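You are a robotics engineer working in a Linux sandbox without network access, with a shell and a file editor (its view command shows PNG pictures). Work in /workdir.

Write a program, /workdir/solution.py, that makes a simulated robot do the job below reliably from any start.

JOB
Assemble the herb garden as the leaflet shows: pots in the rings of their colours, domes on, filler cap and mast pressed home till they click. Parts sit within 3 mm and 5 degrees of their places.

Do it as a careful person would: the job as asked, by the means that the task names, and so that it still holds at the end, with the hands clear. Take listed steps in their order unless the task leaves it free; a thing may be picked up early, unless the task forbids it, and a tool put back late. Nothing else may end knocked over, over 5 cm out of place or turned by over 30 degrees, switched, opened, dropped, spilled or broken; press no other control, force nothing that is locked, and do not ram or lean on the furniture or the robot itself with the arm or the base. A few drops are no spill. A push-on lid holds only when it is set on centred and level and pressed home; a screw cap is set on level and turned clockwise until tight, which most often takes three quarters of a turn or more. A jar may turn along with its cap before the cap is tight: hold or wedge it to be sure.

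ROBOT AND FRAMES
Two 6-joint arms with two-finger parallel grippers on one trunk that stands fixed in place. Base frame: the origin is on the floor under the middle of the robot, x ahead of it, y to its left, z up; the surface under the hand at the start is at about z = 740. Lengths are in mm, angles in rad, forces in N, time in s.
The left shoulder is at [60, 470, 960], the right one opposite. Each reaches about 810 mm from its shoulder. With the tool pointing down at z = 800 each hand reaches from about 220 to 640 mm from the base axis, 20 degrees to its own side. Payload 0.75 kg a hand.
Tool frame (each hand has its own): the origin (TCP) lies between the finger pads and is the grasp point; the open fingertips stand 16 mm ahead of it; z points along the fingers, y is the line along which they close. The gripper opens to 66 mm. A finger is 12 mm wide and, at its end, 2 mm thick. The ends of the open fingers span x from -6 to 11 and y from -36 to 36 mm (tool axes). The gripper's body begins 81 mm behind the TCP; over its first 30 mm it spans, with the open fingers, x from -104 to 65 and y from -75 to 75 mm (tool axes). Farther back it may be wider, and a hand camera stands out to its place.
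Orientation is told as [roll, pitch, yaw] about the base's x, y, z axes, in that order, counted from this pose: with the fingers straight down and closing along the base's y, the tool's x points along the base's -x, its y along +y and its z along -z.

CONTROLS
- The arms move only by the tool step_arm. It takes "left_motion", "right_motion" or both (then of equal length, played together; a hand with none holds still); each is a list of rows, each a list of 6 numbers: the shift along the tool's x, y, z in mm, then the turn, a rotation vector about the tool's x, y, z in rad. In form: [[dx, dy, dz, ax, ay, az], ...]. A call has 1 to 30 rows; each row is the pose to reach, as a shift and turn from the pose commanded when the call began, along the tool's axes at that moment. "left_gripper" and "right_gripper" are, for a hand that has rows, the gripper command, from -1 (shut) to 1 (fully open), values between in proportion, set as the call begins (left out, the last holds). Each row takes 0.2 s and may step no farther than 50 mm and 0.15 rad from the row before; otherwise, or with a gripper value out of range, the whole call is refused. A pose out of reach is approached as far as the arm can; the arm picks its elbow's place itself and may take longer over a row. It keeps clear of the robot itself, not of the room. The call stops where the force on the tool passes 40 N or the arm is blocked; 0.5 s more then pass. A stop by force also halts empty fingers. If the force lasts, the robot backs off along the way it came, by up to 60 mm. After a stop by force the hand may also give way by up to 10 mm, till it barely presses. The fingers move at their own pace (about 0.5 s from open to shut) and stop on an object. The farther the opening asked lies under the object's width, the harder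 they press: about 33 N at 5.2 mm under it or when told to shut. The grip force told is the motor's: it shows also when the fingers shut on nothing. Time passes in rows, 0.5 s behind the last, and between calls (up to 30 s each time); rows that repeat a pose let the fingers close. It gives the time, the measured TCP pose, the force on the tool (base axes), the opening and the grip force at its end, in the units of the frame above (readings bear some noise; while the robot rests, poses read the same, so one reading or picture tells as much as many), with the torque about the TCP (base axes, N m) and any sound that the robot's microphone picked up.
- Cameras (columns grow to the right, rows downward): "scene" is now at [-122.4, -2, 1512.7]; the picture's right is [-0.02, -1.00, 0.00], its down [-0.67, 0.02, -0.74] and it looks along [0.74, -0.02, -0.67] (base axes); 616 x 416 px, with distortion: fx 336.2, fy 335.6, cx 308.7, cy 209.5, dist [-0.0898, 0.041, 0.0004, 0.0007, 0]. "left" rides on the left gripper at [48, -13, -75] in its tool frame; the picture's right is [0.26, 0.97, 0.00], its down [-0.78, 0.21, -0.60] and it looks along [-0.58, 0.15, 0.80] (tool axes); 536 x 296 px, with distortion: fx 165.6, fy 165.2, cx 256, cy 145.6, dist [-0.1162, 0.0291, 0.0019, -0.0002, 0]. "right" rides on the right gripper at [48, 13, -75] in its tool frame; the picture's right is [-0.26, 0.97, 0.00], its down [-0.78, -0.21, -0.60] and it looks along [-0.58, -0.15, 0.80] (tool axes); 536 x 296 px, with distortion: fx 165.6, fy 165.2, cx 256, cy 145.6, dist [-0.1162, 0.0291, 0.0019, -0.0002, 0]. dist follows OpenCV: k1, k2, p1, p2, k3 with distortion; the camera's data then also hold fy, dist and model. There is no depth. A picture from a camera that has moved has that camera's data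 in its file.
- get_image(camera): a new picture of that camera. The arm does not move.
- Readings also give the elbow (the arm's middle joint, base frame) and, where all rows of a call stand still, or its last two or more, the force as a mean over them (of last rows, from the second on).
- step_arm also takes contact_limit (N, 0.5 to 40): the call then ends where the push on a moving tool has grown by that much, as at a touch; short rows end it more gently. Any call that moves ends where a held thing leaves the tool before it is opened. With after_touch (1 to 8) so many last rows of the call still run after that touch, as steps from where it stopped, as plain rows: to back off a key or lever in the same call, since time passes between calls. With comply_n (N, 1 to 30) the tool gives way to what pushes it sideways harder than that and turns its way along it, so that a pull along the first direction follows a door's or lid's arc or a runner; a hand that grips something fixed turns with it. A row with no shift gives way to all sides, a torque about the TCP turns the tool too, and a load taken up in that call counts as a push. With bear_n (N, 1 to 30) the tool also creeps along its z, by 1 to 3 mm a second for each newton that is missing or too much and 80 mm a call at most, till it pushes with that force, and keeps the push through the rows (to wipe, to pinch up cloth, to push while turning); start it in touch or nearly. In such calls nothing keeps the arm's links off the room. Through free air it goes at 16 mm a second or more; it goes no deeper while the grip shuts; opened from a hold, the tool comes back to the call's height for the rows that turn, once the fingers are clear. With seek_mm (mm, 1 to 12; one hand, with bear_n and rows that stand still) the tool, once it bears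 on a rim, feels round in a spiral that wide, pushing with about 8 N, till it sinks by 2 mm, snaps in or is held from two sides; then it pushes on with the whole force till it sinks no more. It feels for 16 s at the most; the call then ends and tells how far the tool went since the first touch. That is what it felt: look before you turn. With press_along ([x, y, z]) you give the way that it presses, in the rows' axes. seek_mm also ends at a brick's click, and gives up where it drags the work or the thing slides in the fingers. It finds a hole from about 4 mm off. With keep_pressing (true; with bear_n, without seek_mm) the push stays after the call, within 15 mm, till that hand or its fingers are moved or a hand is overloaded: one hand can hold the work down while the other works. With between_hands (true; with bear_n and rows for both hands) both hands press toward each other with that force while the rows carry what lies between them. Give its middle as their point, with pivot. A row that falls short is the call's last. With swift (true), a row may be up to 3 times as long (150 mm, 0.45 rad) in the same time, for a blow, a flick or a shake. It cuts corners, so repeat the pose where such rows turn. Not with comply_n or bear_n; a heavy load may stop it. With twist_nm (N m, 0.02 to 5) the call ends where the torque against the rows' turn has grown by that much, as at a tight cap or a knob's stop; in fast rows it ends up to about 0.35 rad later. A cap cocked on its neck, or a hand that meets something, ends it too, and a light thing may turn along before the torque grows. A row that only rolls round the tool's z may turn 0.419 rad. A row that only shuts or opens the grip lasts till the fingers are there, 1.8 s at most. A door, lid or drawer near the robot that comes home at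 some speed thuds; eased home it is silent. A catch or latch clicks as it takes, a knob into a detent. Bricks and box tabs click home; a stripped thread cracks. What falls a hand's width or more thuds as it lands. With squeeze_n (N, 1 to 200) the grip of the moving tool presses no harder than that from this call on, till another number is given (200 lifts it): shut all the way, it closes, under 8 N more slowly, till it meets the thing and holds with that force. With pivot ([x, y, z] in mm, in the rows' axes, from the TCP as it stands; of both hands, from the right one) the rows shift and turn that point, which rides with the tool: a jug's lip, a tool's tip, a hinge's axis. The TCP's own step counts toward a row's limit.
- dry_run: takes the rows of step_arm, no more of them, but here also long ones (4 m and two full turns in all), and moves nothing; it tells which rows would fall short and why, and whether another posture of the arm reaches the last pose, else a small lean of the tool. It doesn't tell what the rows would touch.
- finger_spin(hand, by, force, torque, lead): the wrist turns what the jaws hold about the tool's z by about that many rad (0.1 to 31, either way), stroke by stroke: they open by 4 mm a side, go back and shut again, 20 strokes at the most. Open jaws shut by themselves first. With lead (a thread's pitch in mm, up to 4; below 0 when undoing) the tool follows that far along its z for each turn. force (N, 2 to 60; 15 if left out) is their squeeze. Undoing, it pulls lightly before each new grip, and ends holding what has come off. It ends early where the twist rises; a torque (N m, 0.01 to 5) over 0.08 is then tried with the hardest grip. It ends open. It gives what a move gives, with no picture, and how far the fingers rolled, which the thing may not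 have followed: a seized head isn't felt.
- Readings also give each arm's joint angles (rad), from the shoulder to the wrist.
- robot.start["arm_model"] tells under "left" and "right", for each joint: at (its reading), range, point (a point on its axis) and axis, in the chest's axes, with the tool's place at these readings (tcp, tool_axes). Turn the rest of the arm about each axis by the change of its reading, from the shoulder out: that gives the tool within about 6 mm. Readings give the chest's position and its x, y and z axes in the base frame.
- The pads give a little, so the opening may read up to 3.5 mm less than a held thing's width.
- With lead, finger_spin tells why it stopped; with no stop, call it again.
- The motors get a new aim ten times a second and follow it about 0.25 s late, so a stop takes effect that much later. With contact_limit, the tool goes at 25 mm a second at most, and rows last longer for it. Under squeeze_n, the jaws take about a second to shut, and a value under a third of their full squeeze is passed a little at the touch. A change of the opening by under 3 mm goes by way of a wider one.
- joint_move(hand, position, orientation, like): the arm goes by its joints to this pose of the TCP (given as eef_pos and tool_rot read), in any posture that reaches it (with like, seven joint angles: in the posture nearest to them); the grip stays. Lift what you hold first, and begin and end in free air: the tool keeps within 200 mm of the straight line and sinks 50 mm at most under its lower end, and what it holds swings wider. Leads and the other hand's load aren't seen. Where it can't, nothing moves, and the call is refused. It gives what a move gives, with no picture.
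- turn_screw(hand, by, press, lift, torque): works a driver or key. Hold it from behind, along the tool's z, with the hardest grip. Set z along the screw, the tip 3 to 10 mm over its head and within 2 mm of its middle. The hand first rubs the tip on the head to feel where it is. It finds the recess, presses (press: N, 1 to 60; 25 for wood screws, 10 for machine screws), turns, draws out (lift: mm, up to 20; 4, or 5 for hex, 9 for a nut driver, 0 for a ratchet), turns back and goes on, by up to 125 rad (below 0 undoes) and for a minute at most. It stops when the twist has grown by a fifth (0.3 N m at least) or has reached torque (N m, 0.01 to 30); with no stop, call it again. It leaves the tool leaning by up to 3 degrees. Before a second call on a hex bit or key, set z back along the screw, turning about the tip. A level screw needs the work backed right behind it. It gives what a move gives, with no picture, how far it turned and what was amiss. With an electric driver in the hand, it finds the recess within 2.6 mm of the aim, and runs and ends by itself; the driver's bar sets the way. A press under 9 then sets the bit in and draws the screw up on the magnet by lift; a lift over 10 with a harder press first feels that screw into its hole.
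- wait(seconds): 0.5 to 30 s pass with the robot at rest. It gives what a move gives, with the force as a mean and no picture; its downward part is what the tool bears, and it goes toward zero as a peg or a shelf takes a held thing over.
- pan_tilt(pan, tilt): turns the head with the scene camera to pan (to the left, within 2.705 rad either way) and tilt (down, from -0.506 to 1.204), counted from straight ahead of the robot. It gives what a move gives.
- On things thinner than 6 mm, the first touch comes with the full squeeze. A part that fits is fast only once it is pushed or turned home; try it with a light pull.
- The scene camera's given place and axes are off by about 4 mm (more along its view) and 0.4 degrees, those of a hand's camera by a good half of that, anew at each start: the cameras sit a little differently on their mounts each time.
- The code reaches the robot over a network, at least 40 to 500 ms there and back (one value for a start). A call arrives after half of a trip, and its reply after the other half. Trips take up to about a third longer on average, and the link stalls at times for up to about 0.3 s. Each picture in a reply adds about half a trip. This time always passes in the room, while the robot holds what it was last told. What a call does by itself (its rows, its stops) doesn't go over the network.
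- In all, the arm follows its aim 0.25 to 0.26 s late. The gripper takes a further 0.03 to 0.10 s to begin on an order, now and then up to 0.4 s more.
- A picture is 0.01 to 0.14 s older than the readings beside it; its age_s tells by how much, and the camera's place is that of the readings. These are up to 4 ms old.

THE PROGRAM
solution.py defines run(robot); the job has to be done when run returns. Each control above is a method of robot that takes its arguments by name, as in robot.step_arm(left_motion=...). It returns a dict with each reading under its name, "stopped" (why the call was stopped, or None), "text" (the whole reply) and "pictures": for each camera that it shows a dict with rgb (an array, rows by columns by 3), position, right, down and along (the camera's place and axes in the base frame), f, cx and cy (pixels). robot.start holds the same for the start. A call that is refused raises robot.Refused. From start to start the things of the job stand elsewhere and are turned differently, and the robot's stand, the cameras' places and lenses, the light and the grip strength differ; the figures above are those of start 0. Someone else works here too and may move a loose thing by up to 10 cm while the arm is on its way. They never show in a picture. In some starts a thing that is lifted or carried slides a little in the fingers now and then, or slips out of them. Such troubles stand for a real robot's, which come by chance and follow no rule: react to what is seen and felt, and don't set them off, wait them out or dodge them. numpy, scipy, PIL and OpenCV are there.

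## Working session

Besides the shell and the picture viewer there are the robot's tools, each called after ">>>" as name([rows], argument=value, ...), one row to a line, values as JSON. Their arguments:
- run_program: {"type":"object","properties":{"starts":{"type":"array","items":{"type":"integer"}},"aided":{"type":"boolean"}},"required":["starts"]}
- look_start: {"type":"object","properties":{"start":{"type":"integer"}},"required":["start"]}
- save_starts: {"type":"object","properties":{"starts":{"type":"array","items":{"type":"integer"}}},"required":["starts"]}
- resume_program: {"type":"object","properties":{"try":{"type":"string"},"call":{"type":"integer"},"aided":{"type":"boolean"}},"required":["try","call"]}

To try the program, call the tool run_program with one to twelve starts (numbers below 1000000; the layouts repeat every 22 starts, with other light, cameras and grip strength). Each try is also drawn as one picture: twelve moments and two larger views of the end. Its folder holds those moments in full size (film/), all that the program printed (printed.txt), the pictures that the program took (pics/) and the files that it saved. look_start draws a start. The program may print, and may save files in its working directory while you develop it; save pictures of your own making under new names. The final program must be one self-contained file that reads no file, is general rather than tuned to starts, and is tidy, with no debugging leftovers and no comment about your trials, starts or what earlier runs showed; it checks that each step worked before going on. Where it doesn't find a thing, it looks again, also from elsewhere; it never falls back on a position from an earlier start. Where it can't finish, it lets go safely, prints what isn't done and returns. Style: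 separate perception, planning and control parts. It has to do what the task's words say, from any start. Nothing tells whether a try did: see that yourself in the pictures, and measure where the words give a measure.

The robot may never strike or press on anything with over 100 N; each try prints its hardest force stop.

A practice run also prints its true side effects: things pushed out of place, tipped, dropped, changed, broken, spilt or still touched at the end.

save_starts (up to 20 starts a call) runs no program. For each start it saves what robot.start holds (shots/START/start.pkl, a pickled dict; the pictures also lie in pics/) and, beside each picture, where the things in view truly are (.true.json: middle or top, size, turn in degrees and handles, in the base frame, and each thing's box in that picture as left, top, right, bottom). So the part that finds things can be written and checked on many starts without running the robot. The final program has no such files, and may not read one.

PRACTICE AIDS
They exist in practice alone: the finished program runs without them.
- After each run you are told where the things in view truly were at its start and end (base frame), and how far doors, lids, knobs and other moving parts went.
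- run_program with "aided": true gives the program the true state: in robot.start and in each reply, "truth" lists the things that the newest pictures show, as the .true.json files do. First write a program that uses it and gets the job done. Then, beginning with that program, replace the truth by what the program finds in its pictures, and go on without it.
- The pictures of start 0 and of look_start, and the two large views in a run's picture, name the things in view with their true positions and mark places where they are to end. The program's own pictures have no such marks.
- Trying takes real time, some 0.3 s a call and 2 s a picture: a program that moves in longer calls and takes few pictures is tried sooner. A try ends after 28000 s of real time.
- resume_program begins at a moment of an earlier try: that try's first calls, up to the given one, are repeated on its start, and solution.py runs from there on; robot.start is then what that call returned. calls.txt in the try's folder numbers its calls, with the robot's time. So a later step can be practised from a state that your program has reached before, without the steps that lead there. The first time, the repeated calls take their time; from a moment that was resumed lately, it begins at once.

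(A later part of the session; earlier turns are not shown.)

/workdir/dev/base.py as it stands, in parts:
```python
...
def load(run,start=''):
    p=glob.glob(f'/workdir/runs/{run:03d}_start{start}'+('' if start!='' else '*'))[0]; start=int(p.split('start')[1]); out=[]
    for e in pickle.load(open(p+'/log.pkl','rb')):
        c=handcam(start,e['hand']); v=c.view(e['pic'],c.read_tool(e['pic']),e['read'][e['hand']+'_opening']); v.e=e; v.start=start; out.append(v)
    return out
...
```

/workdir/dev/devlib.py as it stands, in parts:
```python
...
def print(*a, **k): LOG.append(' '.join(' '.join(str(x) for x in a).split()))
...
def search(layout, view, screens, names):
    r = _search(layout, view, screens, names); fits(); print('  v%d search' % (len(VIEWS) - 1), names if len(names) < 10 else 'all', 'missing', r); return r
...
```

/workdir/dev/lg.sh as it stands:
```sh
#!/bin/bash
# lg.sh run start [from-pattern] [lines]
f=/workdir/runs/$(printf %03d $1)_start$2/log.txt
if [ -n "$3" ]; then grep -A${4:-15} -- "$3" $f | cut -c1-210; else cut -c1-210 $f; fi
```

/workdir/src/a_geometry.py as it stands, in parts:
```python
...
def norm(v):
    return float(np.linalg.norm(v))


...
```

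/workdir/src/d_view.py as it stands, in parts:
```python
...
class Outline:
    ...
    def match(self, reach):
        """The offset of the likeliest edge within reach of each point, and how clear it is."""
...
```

>>> run_program(starts=[100,101,102,103,104,105,106,107,108,109,110,111], aided=true)

```text
start 100: the program ran to its end; ended at 844 s after 477 calls; force stops 0; side effects: none; picture: runs/022_start100/film.png
truly, at the start (base frame, mm): herb trough middle [533.0, -23.0, 776.0], turned -113.0 degrees; float gauge middle [428.0, -241.0, 781.0], turned -97.0 degrees; pot deck middle [440.0, 310.0, 755.0], turned -88.0 degrees; basil pot middle [445.0, -442.0, 777.0], turned -125.0 degrees; seedling dome middle [548.0, -478.0, 761.0], turned -78.0 degrees; thyme pot middle [531.0, -237.0, 777.0], turned -100.0 degrees; seedling dome middle [619.0, -353.0, 761.0], turned -91.0 degrees; sage pot middle [358.0, -244.0, 777.0], turned -75.0 degrees; seedling dome middle [619.0, -448.0, 761.0], turned -95.0 degrees; grow lamp middle [637.0, 299.0, 755.0], turned -82.0 degrees; filler cap middle [448.0, -321.0, 748.0], turned -117.0 degrees; lamp mast middle [626.0, -264.0, 863.0], turned -80.0 degrees
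truly, at the end (base frame, mm): herb trough middle [379.0, -29.0, 776.0], turned -113.0 degrees; float gauge middle [349.0, -129.0, 791.0], turned -76.0 degrees; pot deck middle [363.0, -21.0, 817.0], turned -113.0 degrees; basil pot middle [411.0, 59.0, 799.0], turned -13.0 degrees; seedling dome middle [360.0, -64.0, 834.0], turned -26.0 degrees; thyme pot middle [385.0, -3.0, 799.0], turned -62.0 degrees; seedling dome middle [385.0, -3.0, 834.0], turned -82.0 degrees; sage pot middle [360.0, -63.0, 799.0], turned -74.0 degrees; seedling dome middle [411.0, 58.0, 834.0], turned -43.0 degrees; grow lamp middle [406.0, -41.0, 976.0], turned -113.0 degrees; filler cap middle [297.0, -106.0, 817.0], turned -80.0 degrees; lamp mast middle [443.0, -56.0, 877.0], turned -23.0 degrees; mast holder middle [626.0, -265.0, 760.0], turned -80.0 degrees
mast, attempt 1: the right arm cannot reach there
The herb garden is assembled.

start 101: the program ran to its end; ended at 708 s after 375 calls; force stops 0; side effects: none; picture: runs/022_start101/film.png
truly, at the start (base frame, mm): herb trough middle [507.0, -27.0, 776.0], turned -120.0 degrees; float gauge middle [454.0, -234.0, 781.0], turned -95.0 degrees; pot deck middle [443.0, 314.0, 755.0], turned -83.0 degrees; basil pot middle [346.0, -282.0, 777.0], turned -124.0 degrees; seedling dome middle [448.0, -476.0, 761.0], turned -103.0 degrees; thyme pot middle [528.0, -243.0, 777.0], turned -100.0 degrees; seedling dome middle [714.0, -361.0, 761.0], turned -110.0 degrees; sage pot middle [442.0, -306.0, 777.0], turned -59.0 degrees; seedling dome middle [551.0, -428.0, 761.0], turned -122.0 degrees; grow lamp middle [628.0, 347.0, 755.0], turned -72.0 degrees; filler cap middle [457.0, -390.0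, 748.0], turned -83.0 degrees; lamp mast middle [628.0, -261.0, 863.0], turned -95.0 degrees; mast holder middle [628.0, -261.0, 760.0], turned -95.0 degrees
truly, at the end (base frame, mm): herb trough middle [379.0, -30.0, 776.0], turned -114.0 degrees; float gauge middle [347.0, -129.0, 791.0], turned -74.0 degrees; pot deck middle [364.0, -22.0, 817.0], turned -114.0 degrees; basil pot middle [414.0, 56.0, 799.0], turned -44.0 degrees; seedling dome middle [415.0, 57.0, 834.0], turned -114.0 degrees; thyme pot middle [388.0, -3.0, 799.0], turned -64.0 degrees; seedling dome middle [359.0, -63.0, 834.0], turned -45.0 degrees; sage pot middle [360.0, -63.0, 799.0], turned -40.0 degrees; seedling dome middle [388.0, -3.0, 834.0], turned -84.0 degrees; grow lamp middle [406.0, -42.0, 976.0], turned -114.0 degrees; filler cap middle [295.0, -105.0, 817.0], turned -49.0 degrees; lamp mast middle [442.0, -58.0, 877.0], turned -24.0 degrees; mast holder middle [626.0, -262.0, 760.0], turned -95.0 degrees
The herb garden is assembled.

start 102: the program ran to its end; ended at 853 s after 445 calls; force stops 0; side effects: none; picture: runs/022_start102/film.png
truly, at the start (base frame, mm): herb trough middle [542.0, -12.0, 776.0], turned -101.0 degrees; float gauge middle [425.0, -214.0, 781.0], turned -66.0 degrees; pot deck middle [539.0, 337.0, 755.0], turned -93.0 degrees; basil pot middle [386.0, -418.0, 777.0], turned -68.0 degrees; seedling dome middle [491.0, -440.0, 761.0], turned -91.0 degrees; thyme pot middle [541.0, -230.0, 777.0], turned -78.0 degrees; seedling dome middle [645.0, -335.0, 761.0], turned -81.0 degrees; sage pot middle [343.0, -225.0, 777.0], turned -71.0 degrees; seedling dome middle [636.0, -404.0, 761.0], turned -92.0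 degrees; grow lamp middle [737.0, 289.0, 755.0], turned -58.0 degrees; filler cap middle [464.0, -292.0, 748.0], turned -83.0 degrees; lamp mast middle [628.0, -253.0, 863.0], turned -85.0 degrees; mast holder middle [628.0, -253.0, 760.0], turned -85.0 degrees
truly, at the end (base frame, mm): herb trough middle [379.0, -22.0, 776.0], turned -114.0 degrees; float gauge middle [347.0, -122.0, 791.0], turned -47.0 degrees; pot deck middle [363.0, -15.0, 817.0], turned -114.0 degrees; basil pot middle [413.0, 65.0, 799.0], turned 40.0 degrees; seedling dome middle [386.0, 3.0, 834.0], turned -40.0 degrees; thyme pot middle [386.0, 4.0, 799.0], turned -73.0 degrees; seedling dome middle [360.0, -57.0, 834.0], turned -88.0 degrees; sage pot middle [360.0, -57.0, 799.0], turned -63.0 degrees; seedling dome middle [413.0, 64.0, 834.0], turned -56.0 degrees; grow lamp middle [585.0, 270.0, 751.0], turned -49.0 degrees; filler cap middle [296.0, -99.0, 817.0], turned -59.0 degrees; lamp mast middle [442.0, -50.0, 877.0], turned -25.0 degrees; mast holder middle [629.0, -253.0, 760.0], turned -85.0 degrees
lamp, attempt 1: stopped in row 11 (left hand): the held thing left the tool; the commanded pose is now the measured one
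lamp, attempt 2: no way to hold the lamp
lamp, attempt 3: no way to hold the lamp
lamp, attempt 4: no way to hold the lamp
lamp, attempt 5: no way to hold the lamp
Not done: lamp

start 103: the program ran to its end; ended at 896 s after 542 calls; force stops 0; side effects: none; picture: runs/022_start103/film.png
truly, at the start (base frame, mm): herb trough middle [540.0, -7.0, 776.0], turned -84.0 degrees; float gauge middle [443.0, -237.0, 781.0], turned -130.0 degrees; pot deck middle [516.0, 340.0, 755.0], turned -84.0 degrees; basil pot middle [357.0, -402.0, 777.0], turned -99.0 degrees; seedling dome middle [493.0, -436.0, 761.0], turned -114.0 degrees; thyme pot middle [522.0, -215.0, 777.0], turned -79.0 degrees; seedling dome middle [636.0, -348.0, 761.0], turned -54.0 degrees; sage pot middle [356.0, -209.0, 777.0], turned -109.0 degrees; seedling dome middle [660.0, -463.0, 761.0], turned -93.0 degrees; grow lamp middle [758.0, 276.0, 755.0], turned -111.0 degrees; filler cap middle [542.0, -306.0, 748.0], turned -87.0 degrees; lamp mast middle [628.0, -238.0, 863.0], turned -74.0 degrees; mast holder middle [628.0, -238.0, 760.0], turned -74.0 degrees
truly, at the end (base frame, mm): herb trough middle [376.0, -1.0, 776.0], turned -90.0 degrees; float gauge middle [387.0, -105.0, 791.0], turned -131.0 degrees; pot deck middle [358.0, 0.0, 817.0], turned -90.0 degrees; basil pot middle [372.0, 93.0, 799.0], turned 12.0 degrees; seedling dome middle [372.0, -39.0, 834.0], turned -54.0 degrees; thyme pot middle [373.0, 27.0, 799.0], turned -56.0 degrees; seedling dome middle [372.0, 93.0, 834.0], turned -15.0 degrees; sage pot middle [372.0, -39.0, 799.0], turned -101.0 degrees; seedling dome middle [373.0, 27.0, 834.0], turned -33.0 degrees; grow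 lamp middle [758.0, 276.0, 755.0], turned -111.0 degrees; filler cap middle [330.0, -104.0, 817.0], turned -24.0 degrees; lamp mast middle [445.0, -1.0, 877.0], turned 0.0 degrees
deck, attempt 1: the deck is not where it was
lamp, attempt 1: no way to hold the lamp
lamp, attempt 2: no way to hold the lamp
lamp, attempt 3: no way to hold the lamp
lamp, attempt 4: no way to hold the lamp
lamp, attempt 5: no way to hold the lamp
Not done: lamp

start 104: the program ran to its end; ended at 785 s after 455 calls; force stops 0; side effects: none; picture: runs/022_start104/film.png
truly, at the start (base frame, mm): herb trough middle [500.0, -11.0, 776.0], turned -101.0 degrees; float gauge middle [353.0, -207.0, 781.0], turned -107.0 degrees; pot deck middle [479.0, 327.0, 755.0], turned -98.0 degrees; basil pot middle [376.0, -367.0, 777.0], turned -96.0 degrees; seedling dome middle [547.0, -474.0, 761.0], turned -71.0 degrees; thyme pot middle [551.0, -256.0, 777.0], turned -88.0 degrees; seedling dome middle [635.0, -345.0, 761.0], turned -83.0 degrees; sage pot middle [476.0, -343.0, 777.0], turned -85.0 degrees; seedling dome middle [710.0, -443.0, 761.0], turned -106.0 degrees; grow lamp middle [652.0, 304.0, 755.0], turned -81.0 degrees; filler cap middle [561.0, -377.0, 748.0], turned -99.0 degrees; lamp mast middle [635.0, -251.0, 863.0], turned -81.0 degrees
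truly, at the end (base frame, mm): herb trough middle [379.0, -29.0, 776.0], turned -113.0 degrees; float gauge middle [347.0, -129.0, 791.0], turned -115.0 degrees; pot deck middle [362.0, -21.0, 817.0], turned -113.0 degrees; basil pot middle [411.0, 58.0, 799.0], turned -138.0 degrees; seedling dome middle [412.0, 58.0, 834.0], turned -50.0 degrees; thyme pot middle [386.0, -2.0, 799.0], turned -68.0 degrees; seedling dome middle [385.0, -3.0, 834.0], turned -47.0 degrees; sage pot middle [360.0, -62.0, 799.0], turned -54.0 degrees; seedling dome middle [359.0, -63.0, 834.0], turned -55.0 degrees; grow lamp middle [406.0, -41.0, 976.0], turned -113.0 degrees; filler cap middle [295.0, -105.0, 817.0], turned -62.0 degrees; lamp mast middle [442.0, -56.0, 877.0], turned -23.0 degrees
The herb garden is assembled.

start 105: the program ran to its end; ended at 782 s after 444 calls; force stops 0; side effects: none; picture: runs/022_start105/film.png
truly, at the start (base frame, mm): herb trough middle [506.0, 5.0, 776.0], turned -90.0 degrees; float gauge middle [362.0, -212.0, 781.0], turned -89.0 degrees; pot deck middle [466.0, 296.0, 755.0], turned -93.0 degrees; basil pot middle [380.0, -336.0, 777.0], turned -99.0 degrees; seedling dome middle [475.0, -432.0, 761.0], turned -85.0 degrees; thyme pot middle [540.0, -218.0, 777.0], turned -86.0 degrees; seedling dome middle [642.0, -322.0, 761.0], turned -100.0 degrees; sage pot middle [482.0, -321.0, 777.0], turned -103.0 degrees; seedling dome middle [558.0, -443.0, 761.0], turned -101.0 degrees; grow lamp middle [671.0, 282.0, 755.0], turned -100.0 degrees; filler cap middle [432.0, -247.0, 748.0], turned -120.0 degrees; lamp mast middle [626.0, -200.0, 863.0], turned -97.0 degrees; mast holder middle [626.0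, -200.0, 760.0], turned -97.0 degrees
truly, at the end (base frame, mm): herb trough middle [376.0, -9.0, 776.0], turned -101.0 degrees; float gauge middle [367.0, -114.0, 791.0], turned -70.0 degrees; pot deck middle [359.0, -5.0, 817.0], turned -101.0 degrees; basil pot middle [390.0, 83.0, 799.0], turned 9.0 degrees; seedling dome middle [364.0, -47.0, 834.0], turned -35.0 degrees; thyme pot middle [378.0, 17.0, 799.0], turned -91.0 degrees; seedling dome middle [391.0, 83.0, 834.0], turned -52.0 degrees; sage pot middle [365.0, -47.0, 799.0], turned -68.0 degrees; seedling dome middle [378.0, 18.0, 834.0], turned -38.0 degrees; grow lamp middle [405.0, -15.0, 976.0], turned -101.0 degrees; filler cap middle [311.0, -102.0, 817.0], turned -86.0 degrees; lamp mast middle [444.0, -23.0, 877.0], turned -11.0 degrees
The herb garden is assembled.

start 106: the program ran to its end; ended at 843 s after 380 calls; force stops 0; side effects: none; picture: runs/022_start106/film.png
truly, at the start (base frame, mm): herb trough middle [544.0, -37.0, 776.0], turned -86.0 degrees; float gauge middle [513.0, -242.0, 781.0], turned -88.0 degrees; pot deck middle [484.0, 295.0, 755.0], turned -107.0 degrees; basil pot middle [369.0, -289.0, 777.0], turned -84.0 degrees; seedling dome middle [446.0, -460.0, 761.0], turned -56.0 degrees; thyme pot middle [600.0, -227.0, 777.0], turned -94.0 degrees; seedling dome middle [644.0, -350.0, 761.0], turned -77.0 degrees; sage pot middle [451.0, -325.0, 777.0], turned -84.0 degrees; seedling dome middle [526.0, -428.0, 761.0], turned -90.0 degrees; grow lamp middle [686.0, 322.0, 755.0], turned -98.0 degrees; filler cap middle [524.0, -297.0, 748.0], turned -87.0 degrees; lamp mast middle [693.0, -228.0, 863.0], turned -89.0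 degrees
truly, at the end (base frame, mm): herb trough middle [384.0, -3.0, 776.0], turned -90.0 degrees; float gauge middle [395.0, -107.0, 791.0], turned -108.0 degrees; pot deck middle [366.0, -2.0, 817.0], turned -90.0 degrees; basil pot middle [379.0, 91.0, 799.0], turned 5.0 degrees; seedling dome middle [379.0, 91.0, 834.0], turned -42.0 degrees; thyme pot middle [380.0, 25.0, 799.0], turned -77.0 degrees; seedling dome middle [380.0, 25.0, 834.0], turned -32.0 degrees; sage pot middle [379.0, -41.0, 799.0], turned -36.0 degrees; seedling dome middle [380.0, -41.0, 834.0], turned -30.0 degrees; grow lamp middle [414.0, -3.0, 976.0], turned -90.0 degrees; filler cap middle [338.0, -106.0, 817.0], turned -49.0 degrees; lamp mast middle [453.0, -2.0, 877.0], turned 0.0 degrees
The herb garden is assembled.

start 107: the program ran to its end; ended at 821 s after 448 calls; force stops 0; side effects: none; picture: runs/022_start107/film.png
truly, at the start (base frame, mm): herb trough middle [549.0, -37.0, 776.0], turned -103.0 degrees; float gauge middle [466.0, -257.0, 781.0], turned -104.0 degrees; pot deck middle [394.0, 291.0, 755.0], turned -87.0 degrees; basil pot middle [463.0, -412.0, 777.0], turned -89.0 degrees; seedling dome middle [539.0, -440.0, 761.0], turned -93.0 degrees; thyme pot middle [556.0, -241.0, 777.0], turned -88.0 degrees; seedling dome middle [675.0, -331.0, 761.0], turned -87.0 degrees; sage pot middle [382.0, -276.0, 777.0], turned -105.0 degrees; seedling dome middle [611.0, -453.0, 761.0], turned -66.0 degrees; grow lamp middle [556.0, 322.0, 755.0], turned -94.0 degrees; filler cap middle [560.0, -312.0, 748.0], turned -84.0 degrees; lamp mast middle [652.0, -254.0, 863.0], turned -90.0 degrees; mast holder middle [652.0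, -254.0, 760.0], turned -90.0 degrees
truly, at the end (base frame, mm): herb trough middle [376.0, -28.0, 776.0], turned -114.0 degrees; float gauge middle [344.0, -128.0, 791.0], turned -82.0 degrees; pot deck middle [360.0, -21.0, 817.0], turned -114.0 degrees; basil pot middle [411.0, 57.0, 799.0], turned 9.0 degrees; seedling dome middle [411.0, 58.0, 834.0], turned -12.0 degrees; thyme pot middle [384.0, -3.0, 799.0], turned -68.0 degrees; seedling dome middle [384.0, -3.0, 834.0], turned -82.0 degrees; sage pot middle [357.0, -63.0, 799.0], turned -84.0 degrees; seedling dome middle [357.0, -62.0, 834.0], turned -26.0 degrees; grow lamp middle [403.0, -40.0, 976.0], turned -114.0 degrees; filler cap middle [292.0, -104.0, 817.0], turned -93.0 degrees; lamp mast middle [439.0, -57.0, 877.0], turned -24.0 degrees
The herb garden is assembled.

start 108: the program ran to its end; ended at 759 s after 448 calls; force stops 0; side effects: none; picture: runs/022_start108/film.png
truly, at the start (base frame, mm): herb trough middle [575.0, -39.0, 776.0], turned -93.0 degrees; float gauge middle [418.0, -190.0, 781.0], turned -90.0 degrees; pot deck middle [430.0, 308.0, 755.0], turned -85.0 degrees; basil pot middle [360.0, -323.0, 777.0], turned -96.0 degrees; seedling dome middle [421.0, -466.0, 761.0], turned -98.0 degrees; thyme pot middle [546.0, -273.0, 777.0], turned -95.0 degrees; seedling dome middle [627.0, -356.0, 761.0], turned -81.0 degrees; sage pot middle [451.0, -304.0, 777.0], turned -67.0 degrees; seedling dome middle [661.0, -462.0, 761.0], turned -95.0 degrees; grow lamp middle [604.0, 264.0, 755.0], turned -82.0 degrees; filler cap middle [493.0, -391.0, 748.0], turned -77.0 degrees; lamp mast middle [641.0, -241.0, 863.0], turned -102.0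 degrees; mast holder middle [641.0, -241.0, 760.0], turned -102.0 degrees
truly, at the end (base frame, mm): herb trough middle [381.0, -18.0, 776.0], turned -102.0 degrees; float gauge middle [369.0, -121.0, 791.0], turned -118.0 degrees; pot deck middle [363.0, -13.0, 817.0], turned -102.0 degrees; basil pot middle [396.0, 74.0, 799.0], turned 14.0 degrees; seedling dome middle [368.0, -54.0, 834.0], turned -51.0 degrees; thyme pot middle [383.0, 10.0, 799.0], turned -90.0 degrees; seedling dome middle [396.0, 76.0, 834.0], turned -46.0 degrees; sage pot middle [368.0, -55.0, 799.0], turned -52.0 degrees; seedling dome middle [382.0, 10.0, 834.0], turned -33.0 degrees; grow lamp middle [410.0, -24.0, 976.0], turned -103.0 degrees; filler cap middle [314.0, -109.0, 817.0], turned -30.0 degrees; lamp mast middle [449.0, -33.0, 877.0], turned -13.0 degrees
deck, attempt 1: the deck is not where it was
The herb garden is assembled.

start 109: the program ran to its end; ended at 880 s after 434 calls; force stops 0; side effects: none; picture: runs/022_start109/film.png
truly, at the start (base frame, mm): herb trough middle [499.0, -17.0, 776.0], turned -76.0 degrees; float gauge middle [325.0, -158.0, 781.0], turned -91.0 degrees; pot deck middle [478.0, 298.0, 755.0], turned -100.0 degrees; basil pot middle [378.0, -398.0, 777.0], turned -96.0 degrees; seedling dome middle [463.0, -465.0, 761.0], turned -62.0 degrees; thyme pot middle [553.0, -227.0, 777.0], turned -91.0 degrees; seedling dome middle [701.0, -354.0, 761.0], turned -64.0 degrees; sage pot middle [378.0, -323.0, 777.0], turned -84.0 degrees; seedling dome middle [655.0, -461.0, 761.0], turned -107.0 degrees; grow lamp middle [658.0, 328.0, 755.0], turned -102.0 degrees; filler cap middle [538.0, -308.0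, 748.0], turned -112.0 degrees; lamp mast middle [643.0, -267.0, 863.0], turned -91.0 degrees; mast holder middle [643.0, -267.0, 760.0], turned -91.0 degrees
truly, at the end (base frame, mm): herb trough middle [377.0, 5.0, 776.0], turned -89.0 degrees; float gauge middle [389.0, -98.0, 791.0], turned -135.0 degrees; pot deck middle [360.0, 6.0, 817.0], turned -89.0 degrees; basil pot middle [373.0, 99.0, 799.0], turned -123.0 degrees; seedling dome middle [375.0, -34.0, 834.0], turned -1.0 degrees; thyme pot middle [373.0, 33.0, 799.0], turned -56.0 degrees; seedling dome middle [373.0, 98.0, 834.0], turned -34.0 degrees; sage pot middle [375.0, -34.0, 799.0], turned -53.0 degrees; seedling dome middle [373.0, 33.0, 834.0], turned -46.0 degrees; grow lamp middle [407.0, 6.0, 976.0], turned -90.0 degrees; filler cap middle [333.0, -99.0, 817.0], turned -81.0 degrees; lamp mast middle [447.0, 6.0, 877.0], turned 0.0 degrees; mast holder middle [642.0, -269.0, 760.0], turned -89.0 degrees
yellow pot, attempt 1: the yellow pot is not where it was
The herb garden is assembled.

start 110: the program ran to its end; ended at 915 s after 487 calls; force stops 0; side effects: none; picture: runs/022_start110/film.png
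truly, at the start (base frame, mm): herb trough middle [563.0, -26.0, 776.0], turned -98.0 degrees; float gauge middle [408.0, -164.0, 781.0], turned -105.0 degrees; pot deck middle [441.0, 296.0, 755.0], turned -93.0 degrees; basil pot middle [372.0, -375.0, 777.0], turned -56.0 degrees; seedling dome middle [463.0, -443.0, 761.0], turned -100.0 degrees; thyme pot middle [526.0, -246.0, 777.0], turned -81.0 degrees; seedling dome middle [644.0, -340.0, 761.0], turned -78.0 degrees; sage pot middle [384.0, -263.0, 777.0], turned -54.0 degrees; seedling dome middle [626.0, -438.0, 761.0], turned -52.0 degrees; grow lamp middle [619.0, 284.0, 755.0], turned -72.0 degrees; filler cap middle [466.0, -332.0, 748.0], turned -66.0 degrees; lamp mast middle [626.0, -256.0, 863.0], turned -82.0 degrees; mast holder middle [626.0, -256.0, 760.0], turned -82.0 degrees
truly, at the end (base frame, mm): herb trough middle [377.0, -28.0, 776.0], turned -114.0 degrees; float gauge middle [345.0, -128.0, 791.0], turned -130.0 degrees; pot deck middle [361.0, -20.0, 817.0], turned -114.0 degrees; basil pot middle [412.0, 58.0, 799.0], turned -97.0 degrees; seedling dome middle [412.0, 57.0, 834.0], turned -111.0 degrees; thyme pot middle [385.0, -2.0, 799.0], turned -60.0 degrees; seedling dome middle [385.0, -2.0, 834.0], turned -73.0 degrees; sage pot middle [358.0, -62.0, 799.0], turned -34.0 degrees; seedling dome middle [358.0, -62.0, 834.0], turned -1.0 degrees; grow lamp middle [404.0, -41.0, 976.0], turned -114.0 degrees; filler cap middle [293.0, -104.0, 817.0], turned -16.0 degrees; lamp mast middle [440.0, -57.0, 877.0], turned -24.0 degrees
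The herb garden is assembled.

start 111: the program ran to its end; ended at 920 s after 451 calls; force stops 0; side effects: none; picture: runs/022_start111/film.png
truly, at the start (base frame, mm): herb trough middle [578.0, -9.0, 776.0], turned -82.0 degrees; float gauge middle [429.0, -175.0, 781.0], turned -70.0 degrees; pot deck middle [418.0, 308.0, 755.0], turned -95.0 degrees; basil pot middle [369.0, -361.0, 777.0], turned -88.0 degrees; seedling dome middle [455.0, -408.0, 761.0], turned -126.0 degrees; thyme pot middle [561.0, -229.0, 777.0], turned -110.0 degrees; seedling dome middle [692.0, -324.0, 761.0], turned -63.0 degrees; sage pot middle [477.0, -305.0, 777.0], turned -96.0 degrees; seedling dome middle [548.0, -461.0, 761.0], turned -74.0 degrees; grow lamp middle [574.0, 283.0, 755.0], turned -84.0 degrees; filler cap middle [608.0, -333.0, 748.0], turned -74.0 degrees; lamp mast middle [672.0, -215.0, 863.0], turned -88.0 degrees
truly, at the end (base frame, mm): herb trough middle [381.0, 1.0, 776.0], turned -90.0 degrees; float gauge middle [393.0, -103.0, 791.0], turned -107.0 degrees; pot deck middle [363.0, 1.0, 817.0], turned -90.0 degrees; basil pot middle [377.0, 94.0, 799.0], turned -115.0 degrees; seedling dome middle [376.0, 94.0, 834.0], turned -49.0 degrees; thyme pot middle [378.0, 28.0, 799.0], turned -78.0 degrees; seedling dome middle [377.0, 28.0, 834.0], turned -17.0 degrees; sage pot middle [378.0, -38.0, 799.0], turned -50.0 degrees; seedling dome middle [378.0, -39.0, 834.0], turned -15.0 degrees; grow lamp middle [411.0, 0.0, 976.0], turned -89.0 degrees; filler cap middle [336.0, -103.0, 817.0], turned -28.0 degrees; lamp mast middle [450.0, 1.0, 877.0], turned 1.0 degrees
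deck, attempt 1: the deck is not where it was
The herb garden is assembled.
```

```bash
cd /workdir; dev/lg.sh 22 102 "== lamp:" 30; python - <<'E'
import pickle
L=pickle.load(open('runs/022_start102/log.pkl','rb'))
for v in L['views'][-14:]:
    for t in v['truth']:
        if t['name'] in('grow lamp',): print(v['call'],v['hand'],t)
E
dev/lg.sh 22 100 "== mast:" 22; grep -l "pop" runs/022*/log.txt; grep -h "heard" runs/022*/log.txt | sed 's/\[[0-9]* step_arm\]//' | sort | uniq -c
```

```text
== lamp: call 410, t=764
v189 close_in lamp [-0.36 -0.9 -2.32 -0.07 -0.22 -0.29] lean 42 lamp 0.92/205 | lamp 0.90/171 | lamp 0.71/111 | lamp 0.64/114 | lamp 0.69/123
v190 holds lamp opening 41.5 tilt 1.2 slip [-0.22 -0.42 1.18] 0.8 lamp 0.62/65 | lamp 0.63/65
[427 step_arm] ['heard: thud', 'stopped in row 11 (left hand): the held thing left the tool; the commanded pose is now the measured one']
lamp, attempt 1: stopped in row 11 (left hand): the held thing left the tool; the commanded pose is now the measured one
SETBACK
== lamp1: call 432, t=798
v191 search ['trough', 'holder', 'lamp'] missing []
lamp, attempt 2: no way to hold the lamp
SETBACK
== lamp2: call 435, t=812
v192 search ['trough', 'holder', 'lamp'] missing []
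lamp, attempt 3: no way to hold the lamp
SETBACK
== lamp3: call 438, t=826
v193 search ['trough', 'holder', 'lamp'] missing []
lamp, attempt 4: no way to hold the lamp
SETBACK
== lamp4: call 441, t=839
v194 search ['trough', 'holder', 'lamp'] missing []
lamp, attempt 5: no way to hold the lamp
SETBACK
Not done: lamp
{'float': 'TRUE [ 0.37 -0.06 0. ] tilt 0', 'deck': 'TRUE [0.11 1.04 0. ] tilt 0', 'cap': 'TRUE [0.1 1.99 0.2 ] tilt 0', 'green pot': 'TRUE [-1.31 0.17 -0.5 ] tilt 0', 'yellow pot': 'TRUE [-0.6 0.32 -0.5 ] tilt 
real 1791 s
404 right {'name': 'grow lamp', 'centre': [737.0, 289.0, 755.0], 'size': [220.0, 111.0, 30.0], 'yaw': -58.0, 'tilt': 0, 'foot_top_z': [740.0, 770.0]}
405 left {'name': 'grow lamp', 'centre': [737.0, 289.0, 755.0], 'size': [220.0, 111.0, 30.0], 'yaw': -58.0, 'tilt': 0, 'foot_top_z': [740.0, 770.0]}
411 scene {'name': 'grow lamp', 'centre': [737.0, 289.0, 755.0], 'size': [220.0, 111.0, 30.0], 'yaw': -58.0, 'tilt': 0, 'foot_top_z': [740.0, 770.0]}
413 left {'name': 'grow lamp', 'centre': [737.0, 289.0, 755.0], 'size': [220.0, 111.0, 30.0], 'yaw': -58.0, 'tilt': 0, 'foot_top_z': [740.0, 770.0]}
415 left {'name': 'grow lamp', 'centre': [737.0, 289.0, 755.0], 'size': [220.0, 111.0, 30.0], 'yaw': -58.0, 'tilt': 0, 'foot_top_z': [740.0, 770.0]}
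417 left {'name': 'grow lamp', 'centre': [737.0, 289.0, 755.0], 'size': [220.0, 111.0, 30.0], 'yaw': -58.0, 'tilt': 0, 'foot_top_z': [740.0, 770.0]}
419 left {'name': 'grow lamp', 'centre': [737.0, 289.0, 755.0], 'size': [220.0, 111.0, 30.0], 'yaw': -58.0, 'tilt': 0, 'foot_top_z': [740.0, 770.0]}
421 left {'name': 'grow lamp', 'centre': [737.0, 289.0, 755.0], 'size': [220.0, 111.0, 30.0], 'yaw': -58.0, 'tilt': 0, 'foot_top_z': [740.0, 770.0]}
425 left {'name': 'grow lamp', 'centre': [731.0, 288.0, 791.0], 'size': [220.0, 111.0, 30.0], 'yaw': -58.0, 'tilt': 1, 'foot_top_z': [775.0, 808.0]}
433 scene {'name': 'grow lamp', 'centre': [585.0, 270.0, 751.0], 'size': [220.0, 111.0, 30.0], 'yaw': -49.0, 'tilt': 170, 'foot_top_z': [726.0, 775.0]}
436 scene {'name': 'grow lamp', 'centre': [585.0, 270.0, 751.0], 'size': [220.0, 111.0, 30.0], 'yaw': -49.0, 'tilt': 170, 'foot_top_z': [726.0, 775.0]}
439 scene {'name': 'grow lamp', 'centre': [585.0, 270.0, 751.0], 'size': [220.0, 111.0, 30.0], 'yaw': -49.0, 'tilt': 170, 'foot_top_z': [726.0, 775.0]}
442 scene {'name': 'grow lamp', 'centre': [585.0, 270.0, 751.0], 'size': [220.0, 111.0, 30.0], 'yaw': -49.0, 'tilt': 170, 'foot_top_z': [726.0, 775.0]}
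445 scene {'name': 'grow lamp', 'centre': [585.0, 270.0, 751.0], 'size': [220.0, 111.0, 30.0], 'yaw': -49.0, 'tilt': 170, 'foot_top_z': [726.0, 775.0]}
== mast: call 320, t=580
v146 close_in mast [-0.08 0.92 -0.9 -0.07 -0.25 0.29] lean 40 holder 1.00/81 | mast 0.91/101 | mast 0.89/106 | mast 0.87/113
v147 holds mast opening 15.1 tilt 0.3 slip [ 0.09 -0.75 0.43] 0.5 mast 0.84/88
v148 holds mast opening 15.1 tilt 0.4 slip [ 0.22 0.21 -0.2 ] 0.2 mast 0.81/85
v149 off [ 1.93 -0.71 68.53] rot [-0.22 0.35 0.17] F [0.2, 0.0, 0.9] trough 0.95/196 | mast 0.86/186 TRUE [ 1.16 -0.57 66. ] tilt 1
v150 off [ 5.72 0.44 65.64] rot [-1.35 -0.28 0.55] F [-0.9, -1.0, 0.3] trough 0.95/151 | mast 0.82/113 TRUE [ 1.55 -1.49 65. ] tilt 1
v151 holds mast opening 15.1 tilt 1.0 slip [ 0.53 0.09 -0.4 ] 0.6 mast 0.90/98
v152 off [ 0.77 -0.58 59.26] rot [-0.14 0.1 0.25] F [0.9, 1.2, 1.0] trough 0.96/153 | mast 0.73/121 | mast 0.80/103 TRUE [ 0.24 -0.96 58. ] tilt 0
v153 off [-0.44 1.52 56.06] rot [-0.2 -0.11 0.38] F [-0.1, 0.9, 2.5] trough 0.94/146 | mast 0.76/101 | mast 0.83/111 TRUE [-1.46 0.49 56. ] tilt 0
v154 off [ 1.64 -0.71 49.73] rot [-0.47 0.07 0.37] F [1.6, 1.0, 1.5] trough 0.88/144 | mast 0.85/109 TRUE [ 0.24 -0.96 50. ] tilt 0
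v155 off [ 2.98 -0.25 48.95] rot [-0.64 0.11 0.08] F [2.6, 1.2, 0.8] trough 0.89/144 | mast 0.79/102 | mast 0.87/109 TRUE [ 0.24 -0.96 50. ] tilt 0
v156 off [ 0.53 -1.48 50.74] rot [-0.12 0.09 0.54] F [2.3, 1.4, 0.4] trough 0.88/144 | mast 0.84/109 TRUE [-0.68 -1.35 52. ] tilt 1
v157 off [-0.23 -0.75 51.63] rot [-0.02 0.18 0.49] F [1.3, 2.0, 1.2] trough 0.91/146 | mast 0.86/109 TRUE [-1.07 -0.43 54. ] tilt 1
v158 off [ 0.71 0.25 51.57] rot [-0.15 0.01 -0.33] F [1.5, 2.3, -0.5] trough 0.89/184 | mast 0.74/180 | mast 0.75/182 TRUE [-0.68 -1.35 53. ] tilt 1
v159 holds mast opening 15.0 tilt 0.8 slip [ 0.07 0.14 -0.13] 1.1 mast 0.92/94
v160 off [-2.65 0.61 48.55] rot [ 0.66 -0.01 -0.93] F [0.0, 0.5, 5.1] trough 0.94/181 | mast 0.81/191 TRUE [-1.99 -0.82 50. ] tilt 1
v161 off [ 0.98 1.47 61.42] rot [-0.11 -0.05 -0.31] F [2.4, 1.9, 0.7] trough 0.94/187 | mast 0.85/185 TRUE [-0.15 -0.04 62. ] tilt 0
v162 off [-0.31 1.36 59.83] rot [ 0.32 -0.25 -0.2 ] F [1.4, 1.6, 0.8] trough 0.95/187 | mast 0.84/185 TRUE [-1.07 -0.43 60. ] tilt 0
v163 off [-0.59 0.4 57.85] rot [ 0.52 -0.12 -0.47] F [-0.1, -0.1, 2.1] trough 0.94/184 | mast 0.80/181 | mast 0.79/178 TRUE [-0.68 -1.35 57. ] tilt 0
v164 off [ 1.43 0.49 55.24] rot [-0.42 -0.54 -0.3 ] F [-1.3, -1.0, 0.9] trough 0.93/142 | mast 0.78/103 | mast 0.83/110 TRUE [-0.29 -2.27 56. ] tilt 0
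v165 off [-2.31 -0.19 56. ] rot [ 0.6 -0.09 0.11] F [0.5, 1.2, 1.7] trough 0.92/146 | mast 0.79/128 | mast 0.85/108 TRUE [-1.6 -1.74 56. ] tilt 1
v166 off [-1.78 2.16 53.35] rot [-0.05 -0.3 0.37] F [-0.8, -1.1, 0.5] trough 0.95/145 | mast 0.78/103 | mast 0.81/104 TRUE [-3.31 -0.29 54. ] tilt 1
v167 off [-0.7 0.24 51.91] rot [-0.31 0.07 0.67] F [0.4, -0.2, 0.4] trough 0.89/145 | mast 0.81/108 TRUE [-1.99 -0.82 53. ] tilt 1
runs/022_start104/log.txt
      1  ['heard: pop']
     25  ['heard: snap']
      1  ['heard: thud', 'stopped in row 11 (left hand): the held thing left the tool; the commanded pose is now the measured one']
```

View /workdir/runs/022_start102/film.png

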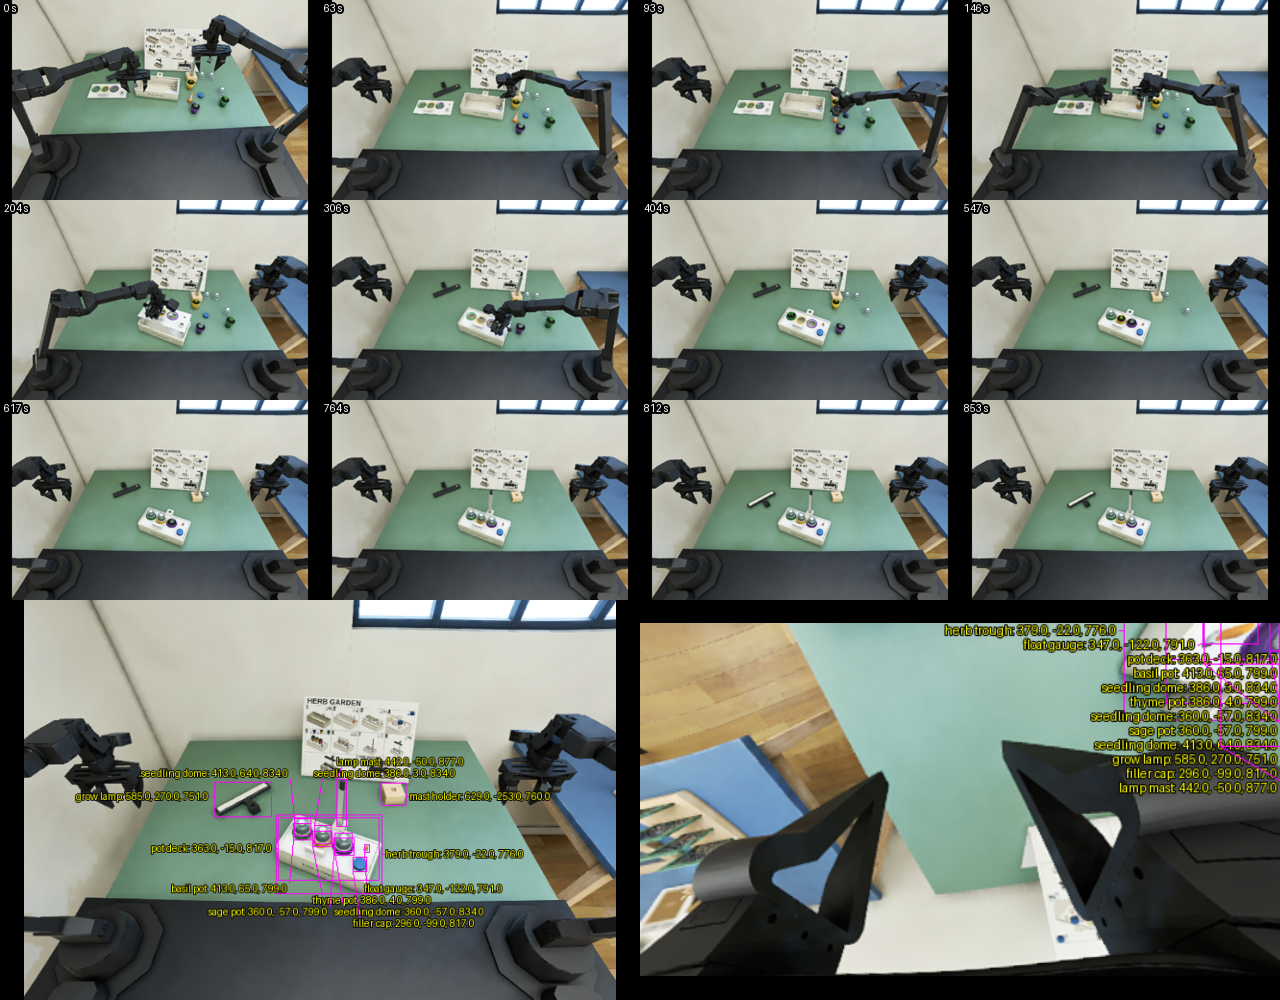

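```bash
cd /workdir && python - <<'E'
import glob,re,numpy as np
n=0
for f in sorted(glob.glob('runs/0*/log.txt')):
    if not re.search('01[89]|02',f[5:8]): continue
    n+=1
    for l in open(f):
        m=re.search(r'holds (.*) opening.*slip \[(.*?)\] (\S+)',l)
        if m:
            s=np.array(m[2].split(),float)
            if np.linalg.norm(s)>3.5 or float(m[3])>4: print(f[5:-8],l[:110].strip())
        if 'left the tool' in l and l.startswith('['): print(f,l[:100])
print(n)
E
dev/lg.sh 22 104 "heard: pop" 3; grep -B12 "heard: pop" runs/022_start104/log.txt | cut -c1-170; dev/lg.sh 22 100 "v168 off" 14
```

```text
020_start8 v93 holds green dome opening 45.6 tilt 0.5 slip [ 2.53 -0.33 -2.54] 0.8 green dome 0.80/73 | green dome 0.80/7
runs/022_start102/log.txt [427 step_arm] ['heard: thud', 'stopped in row 11 (left hand): the held thing left the tool; the com
022_start104 v146 holds mast opening 15.3 tilt 4.3 slip [10.31 -0.98 12.4 ] 5.0 mast 0.45/61 | mast 0.84/87 | mast 0.86/92
022_start107 v197 holds lamp opening 23.6 tilt 17.0 slip [ 0.91 -0.35 -1.9 ] 16.9 lamp 0.68/99 | lamp 0.86/122 | lamp 0.86/
30
[386 step_arm] ['heard: pop']
== pressing home: call 389, t=674
v180 close_in mast [ 0.57 0.58 0.78 0.03 -0.12 0.13] lean 40 trough 0.81/109 | mast 0.69/79 | trough 0.85/128 | mast 0.78/86 | trough 0.78/117 | mast 0.75/87 | trough 0.78/122 | mast 0.75/91 | trough 0.81/128 |
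[402 step_arm] ['heard: snap']
v164 off [-0.25 -0.24 64.03] rot [ 0.28 -0.24 -0.41] F [1.7, 0.8, 0.2] trough 0.95/192 | mast 0.76/166 | mast 0.80/171 TRUE [ 1.55 -1.49 68. ] tilt 0
v165 off [-0.85 1.78 63.85] rot [ 0.63 -0.41 -0.45] F [0.9, 2.0, 1.2] trough 0.95/194 | mast 0.77/164 | mast 0.76/162 TRUE [ 0.77 0.35 65. ] tilt 1
v166 off [ 1.68 0.07 55.75] rot [-0.11 -0.22 -0.08] F [-2.9, -2.7, -1.4] trough 0.94/191 | mast 0.78/176 | mast 0.78/176 TRUE [ 1.55 -1.49 56. ] tilt 0
v167 off [-1.31 0.65 58.37] rot [ 0.24 -0.13 -0.07] F [0.6, 1.5, 1.3] trough 0.95/191 | mast 0.79/171 | mast 0.79/169 TRUE [-0.15 -0.04 58. ] tilt 0
v168 off [ 1.79 0.29 53.53] rot [-0.15 -0.13 -0.4 ] F [1.9, 1.3, 1.4] trough 0.95/190 | mast 0.80/179 TRUE [ 1.55 -1.49 53. ] tilt 0
v169 off [ 0.99 -0.31 54.24] rot [-0.13 0.2 -0.13] F [-0.1, -0.9, -0.4] trough 0.95/190 | mast 0.75/166 | mast 0.77/168 TRUE [ 0.24 -0.96 53. ] tilt 0
v170 off [ 0.95 -0.87 53.87] rot [ 0.35 0.76 -0.37] F [-0.2, -0.7, -0.4] trough 0.97/135 | mast 0.79/118 | mast 0.85/116 TRUE [ 1.16 -0.57 52. ] tilt 0
v171 holds mast opening 15.2 tilt 4.1 slip [ 0.15 0.03 -0.13] 0.2 mast 0.73/73 | mast 0.77/72
v172 off [ 1.21 0.52 41.26] rot [-0.44 -0.25 -0.17] F [1.2, 0.0, 1.4] trough 0.96/133 | mast 0.83/107 TRUE [-0.68 -1.35 38. ] tilt 1
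v173 holds mast opening 15.2 tilt 4.3 slip [-0.01 -0.02 -0.03] 0.1 mast 0.72/70 | mast 0.79/73
v174 off [0.18 0.47 6.23] rot [-0.18 -0.06 -0.33] F [1.2, -0.2, 1.9] trough 0.91/137 | mast 0.77/87 | mast 0.79/90 TRUE [-0.15 -0.04 2. ] tilt 0
[385 step_arm] ['heard: snap']
[386 step_arm] ['heard: pop']
v168 off [ 0.12 0.52 51.44] rot [-0.31 -0.12 0.08] F [-0.5, 0.3, 1.0] trough 0.89/186 | mast 0.80/192 | mast 0.78/189 TRUE [-1.99 -0.82 52. ] tilt 1
v169 holds mast opening 15.0 tilt 0.9 slip [-0.53 -0.08 0.22] 1.8 mast 0.94/95
v170 off [-1.79 0.93 49.23] rot [-0.1 0.22 -0.86] F [2.4, 2.2, 11.6] trough 0.94/180 | mast 0.79/190 | mast 0.81/190 TRUE [-3.31 -0.29 50. ] tilt 1
v171 off [ 1.76 -1.48 58.09] rot [-0.42 0.33 -0.18] F [2.1, 2.2, 1.8] trough 0.95/189 | mast 0.83/189 TRUE [-0.29 -2.27 58. ] tilt 1
v172 off [ 1.58 0.32 53.88] rot [ 0.05 0.06 -0.46] F [1.6, 1.5, 0.9] trough 0.95/187 | mast 0.80/188 | mast 0.81/186 TRUE [-0.68 -1.35 54. ] tilt 0
v173 off [-0.2 -1.44 56.71] rot [0.38 0.15 0.1 ] F [1.3, 0.1, 1.2] trough 0.95/187 | mast 0.81/186 TRUE [-1.21 -2.66 56. ] tilt 0
v174 off [ 0.05 -1.19 56.81] rot [ 0.03 0.04 -0. ] F [-0.2, -0.4, 1.4] trough 0.95/187 | mast 0.82/186 TRUE [-2.13 -3.05 56. ] tilt 0
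v175 off [ 0.65 0.6 54.95] rot [ 0. -0.01 -0.27] F [0.4, 0.2, 2.1] trough 0.95/187 | mast 0.77/180 | mast 0.77/181 TRUE [-1.6 -1.74 54. ] tilt 0
v176 off [ 2.86 1.24 51.39] rot [-0.9 -0.36 -0.22] F [-0.3, -0.6, 0.7] trough 0.95/140 | mast 0.79/97 | mast 0.80/99 TRUE [-0.68 -1.35 52. ] tilt 0
v177 off [ 1.6 -0.25 49.91] rot [-0.43 0.01 0.3 ] F [1.4, 0.8, 1.2] trough 0.89/143 | mast 0.84/105 TRUE [-0.29 -2.27 51. ] tilt 1
v178 off [ 2.79 1.48 47.6 ] rot [-0.6 -0.15 -0.28] F [1.4, 0.9, 0.2] trough 0.91/149 | mast 0.81/101 TRUE [ 0.24 -0.96 49. ] tilt 0
v179 off [-0.64 -0.22 50.14] rot [-0.42 -0.23 -0.24] F [3.1, 1.7, 1.0] trough 0.89/145 | mast 0.79/102 | mast 0.86/111 TRUE [-2.52 -2.13 52. ] tilt 1
v180 off [-0.65 -1.33 49. ] rot [-0.6 -0.57 -0.48] F [0.2, 0.9, 1.0] trough 0.87/183 | mast 0.80/193 | mast 0.77/183 TRUE [-2.52 -2.13 51. ] tilt 1
v181 holds mast opening 15.0 tilt 0.8 slip [-0.18 -0.02 -0.04] 2.3 mast 0.83/88
v182 off [-4. -3.32 49.71] rot [-1.38 -1.76 -0.67] F [1.9, 2.2, 9.6] trough 0.94/178 | mast 0.84/192 TRUE [-3.44 -2.52 50. ] tilt 0
```

```bash
cd /workdir && cat > dev/summ.py <<'E'
import glob,re,sys,numpy as np
for f in sorted(glob.glob('/workdir/runs/%03d_*/log.txt'%int(sys.argv[1]))):
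    L=open(f).read().split('\n'); step=None; cnt={}
    for l in L:
        m=re.match('== (.*):',l)
        if m: step=m[1]
        if re.match(r'v\d+ off',l): cnt[step]=cnt.get(step,0)+1
    d=eval([l for l in L if l.startswith('{')][-1]) if any(l.startswith('{') for l in L) else {}
    w=[(np.linalg.norm(np.array(re.search(r'\[(.*)\]',v)[1].split(),float)),k,v[-1]) for k,v in d.items() if v]
    print(f.split('/')[3],' '.join('%s:%d'%(''.join(x[0] for x in k.split()) if ' ' in k else k,v) for k,v in cnt.items()),'| worst %.1f %s'%max(w)[:2] if w else '','tilt',max(x[2] for x in w) if w else '')
E
python dev/summ.py 22
```

```text
022_start100 float:19 deck:6 cap:5 gp:8 yp:5 pp:7 gd:5 yd:5 pd:4 mast:32 mast1:8 lamp:7 | worst 1.6 green pot tilt 2
022_start101 float:3 deck:8 cap:4 gp:3 yp:4 pp:5 gd:8 yd:10 pd:8 mast:7 lamp:7 | worst 3.0 yellow pot tilt 2
022_start102 float:6 deck:15 cap:13 gp:12 yp:6 pp:5 gd:6 yd:10 pd:7 mast:7 | worst 2.0 cap tilt 0
022_start103 float:23 deck1:6 cap:14 gp:11 yp:3 pp:6 gd:32 yd:11 pd:10 mast:18 | worst 2.5 yellow pot tilt 0
022_start104 float:4 deck:5 cap:11 gp:5 yp:7 pp:5 gd:8 yd:4 pd:4 mast:23 lamp:12 | worst 2.3 purple pot tilt 2
022_start105 float:16 deck:6 cap:8 gp:6 yp:7 pp:10 gd:11 yd:5 pd:7 mast:11 lamp:7 | worst 2.0 green dome tilt 2
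022_start106 float:4 deck:5 cap:5 gp:7 yp:7 pp:5 gd:12 yd:5 pd:6 mast:7 lamp:9 | worst 2.1 yellow pot tilt 2
022_start107 float:14 deck:5 cap:9 gp:5 yp:4 pp:7 gd:10 yd:11 pd:6 mast:19 lamp:7 | worst 2.0 green pot tilt 2
022_start108 float:13 deck1:9 cap:13 gp:5 yp:4 pp:5 gd:11 yd:4 pd:4 mast:19 lamp:8 | worst 3.1 green dome tilt 2
022_start109 float:4 deck:8 cap:4 gp:10 yp:6 pp:5 gd:7 yd:10 pd:9 mast:10 lamp:11 | worst 3.0 green pot tilt 2
022_start110 float:12 deck:29 cap:4 gp:4 yp:4 pp:7 gd:5 yd:6 pd:5 mast:25 lamp:13 | worst 1.9 green dome tilt 2
022_start111 float:22 deck1:6 cap:4 gp:5 yp:11 pp:4 gd:7 yd:7 pd:8 mast:9 lamp:8 | worst 1.9 yellow pot tilt 2
```

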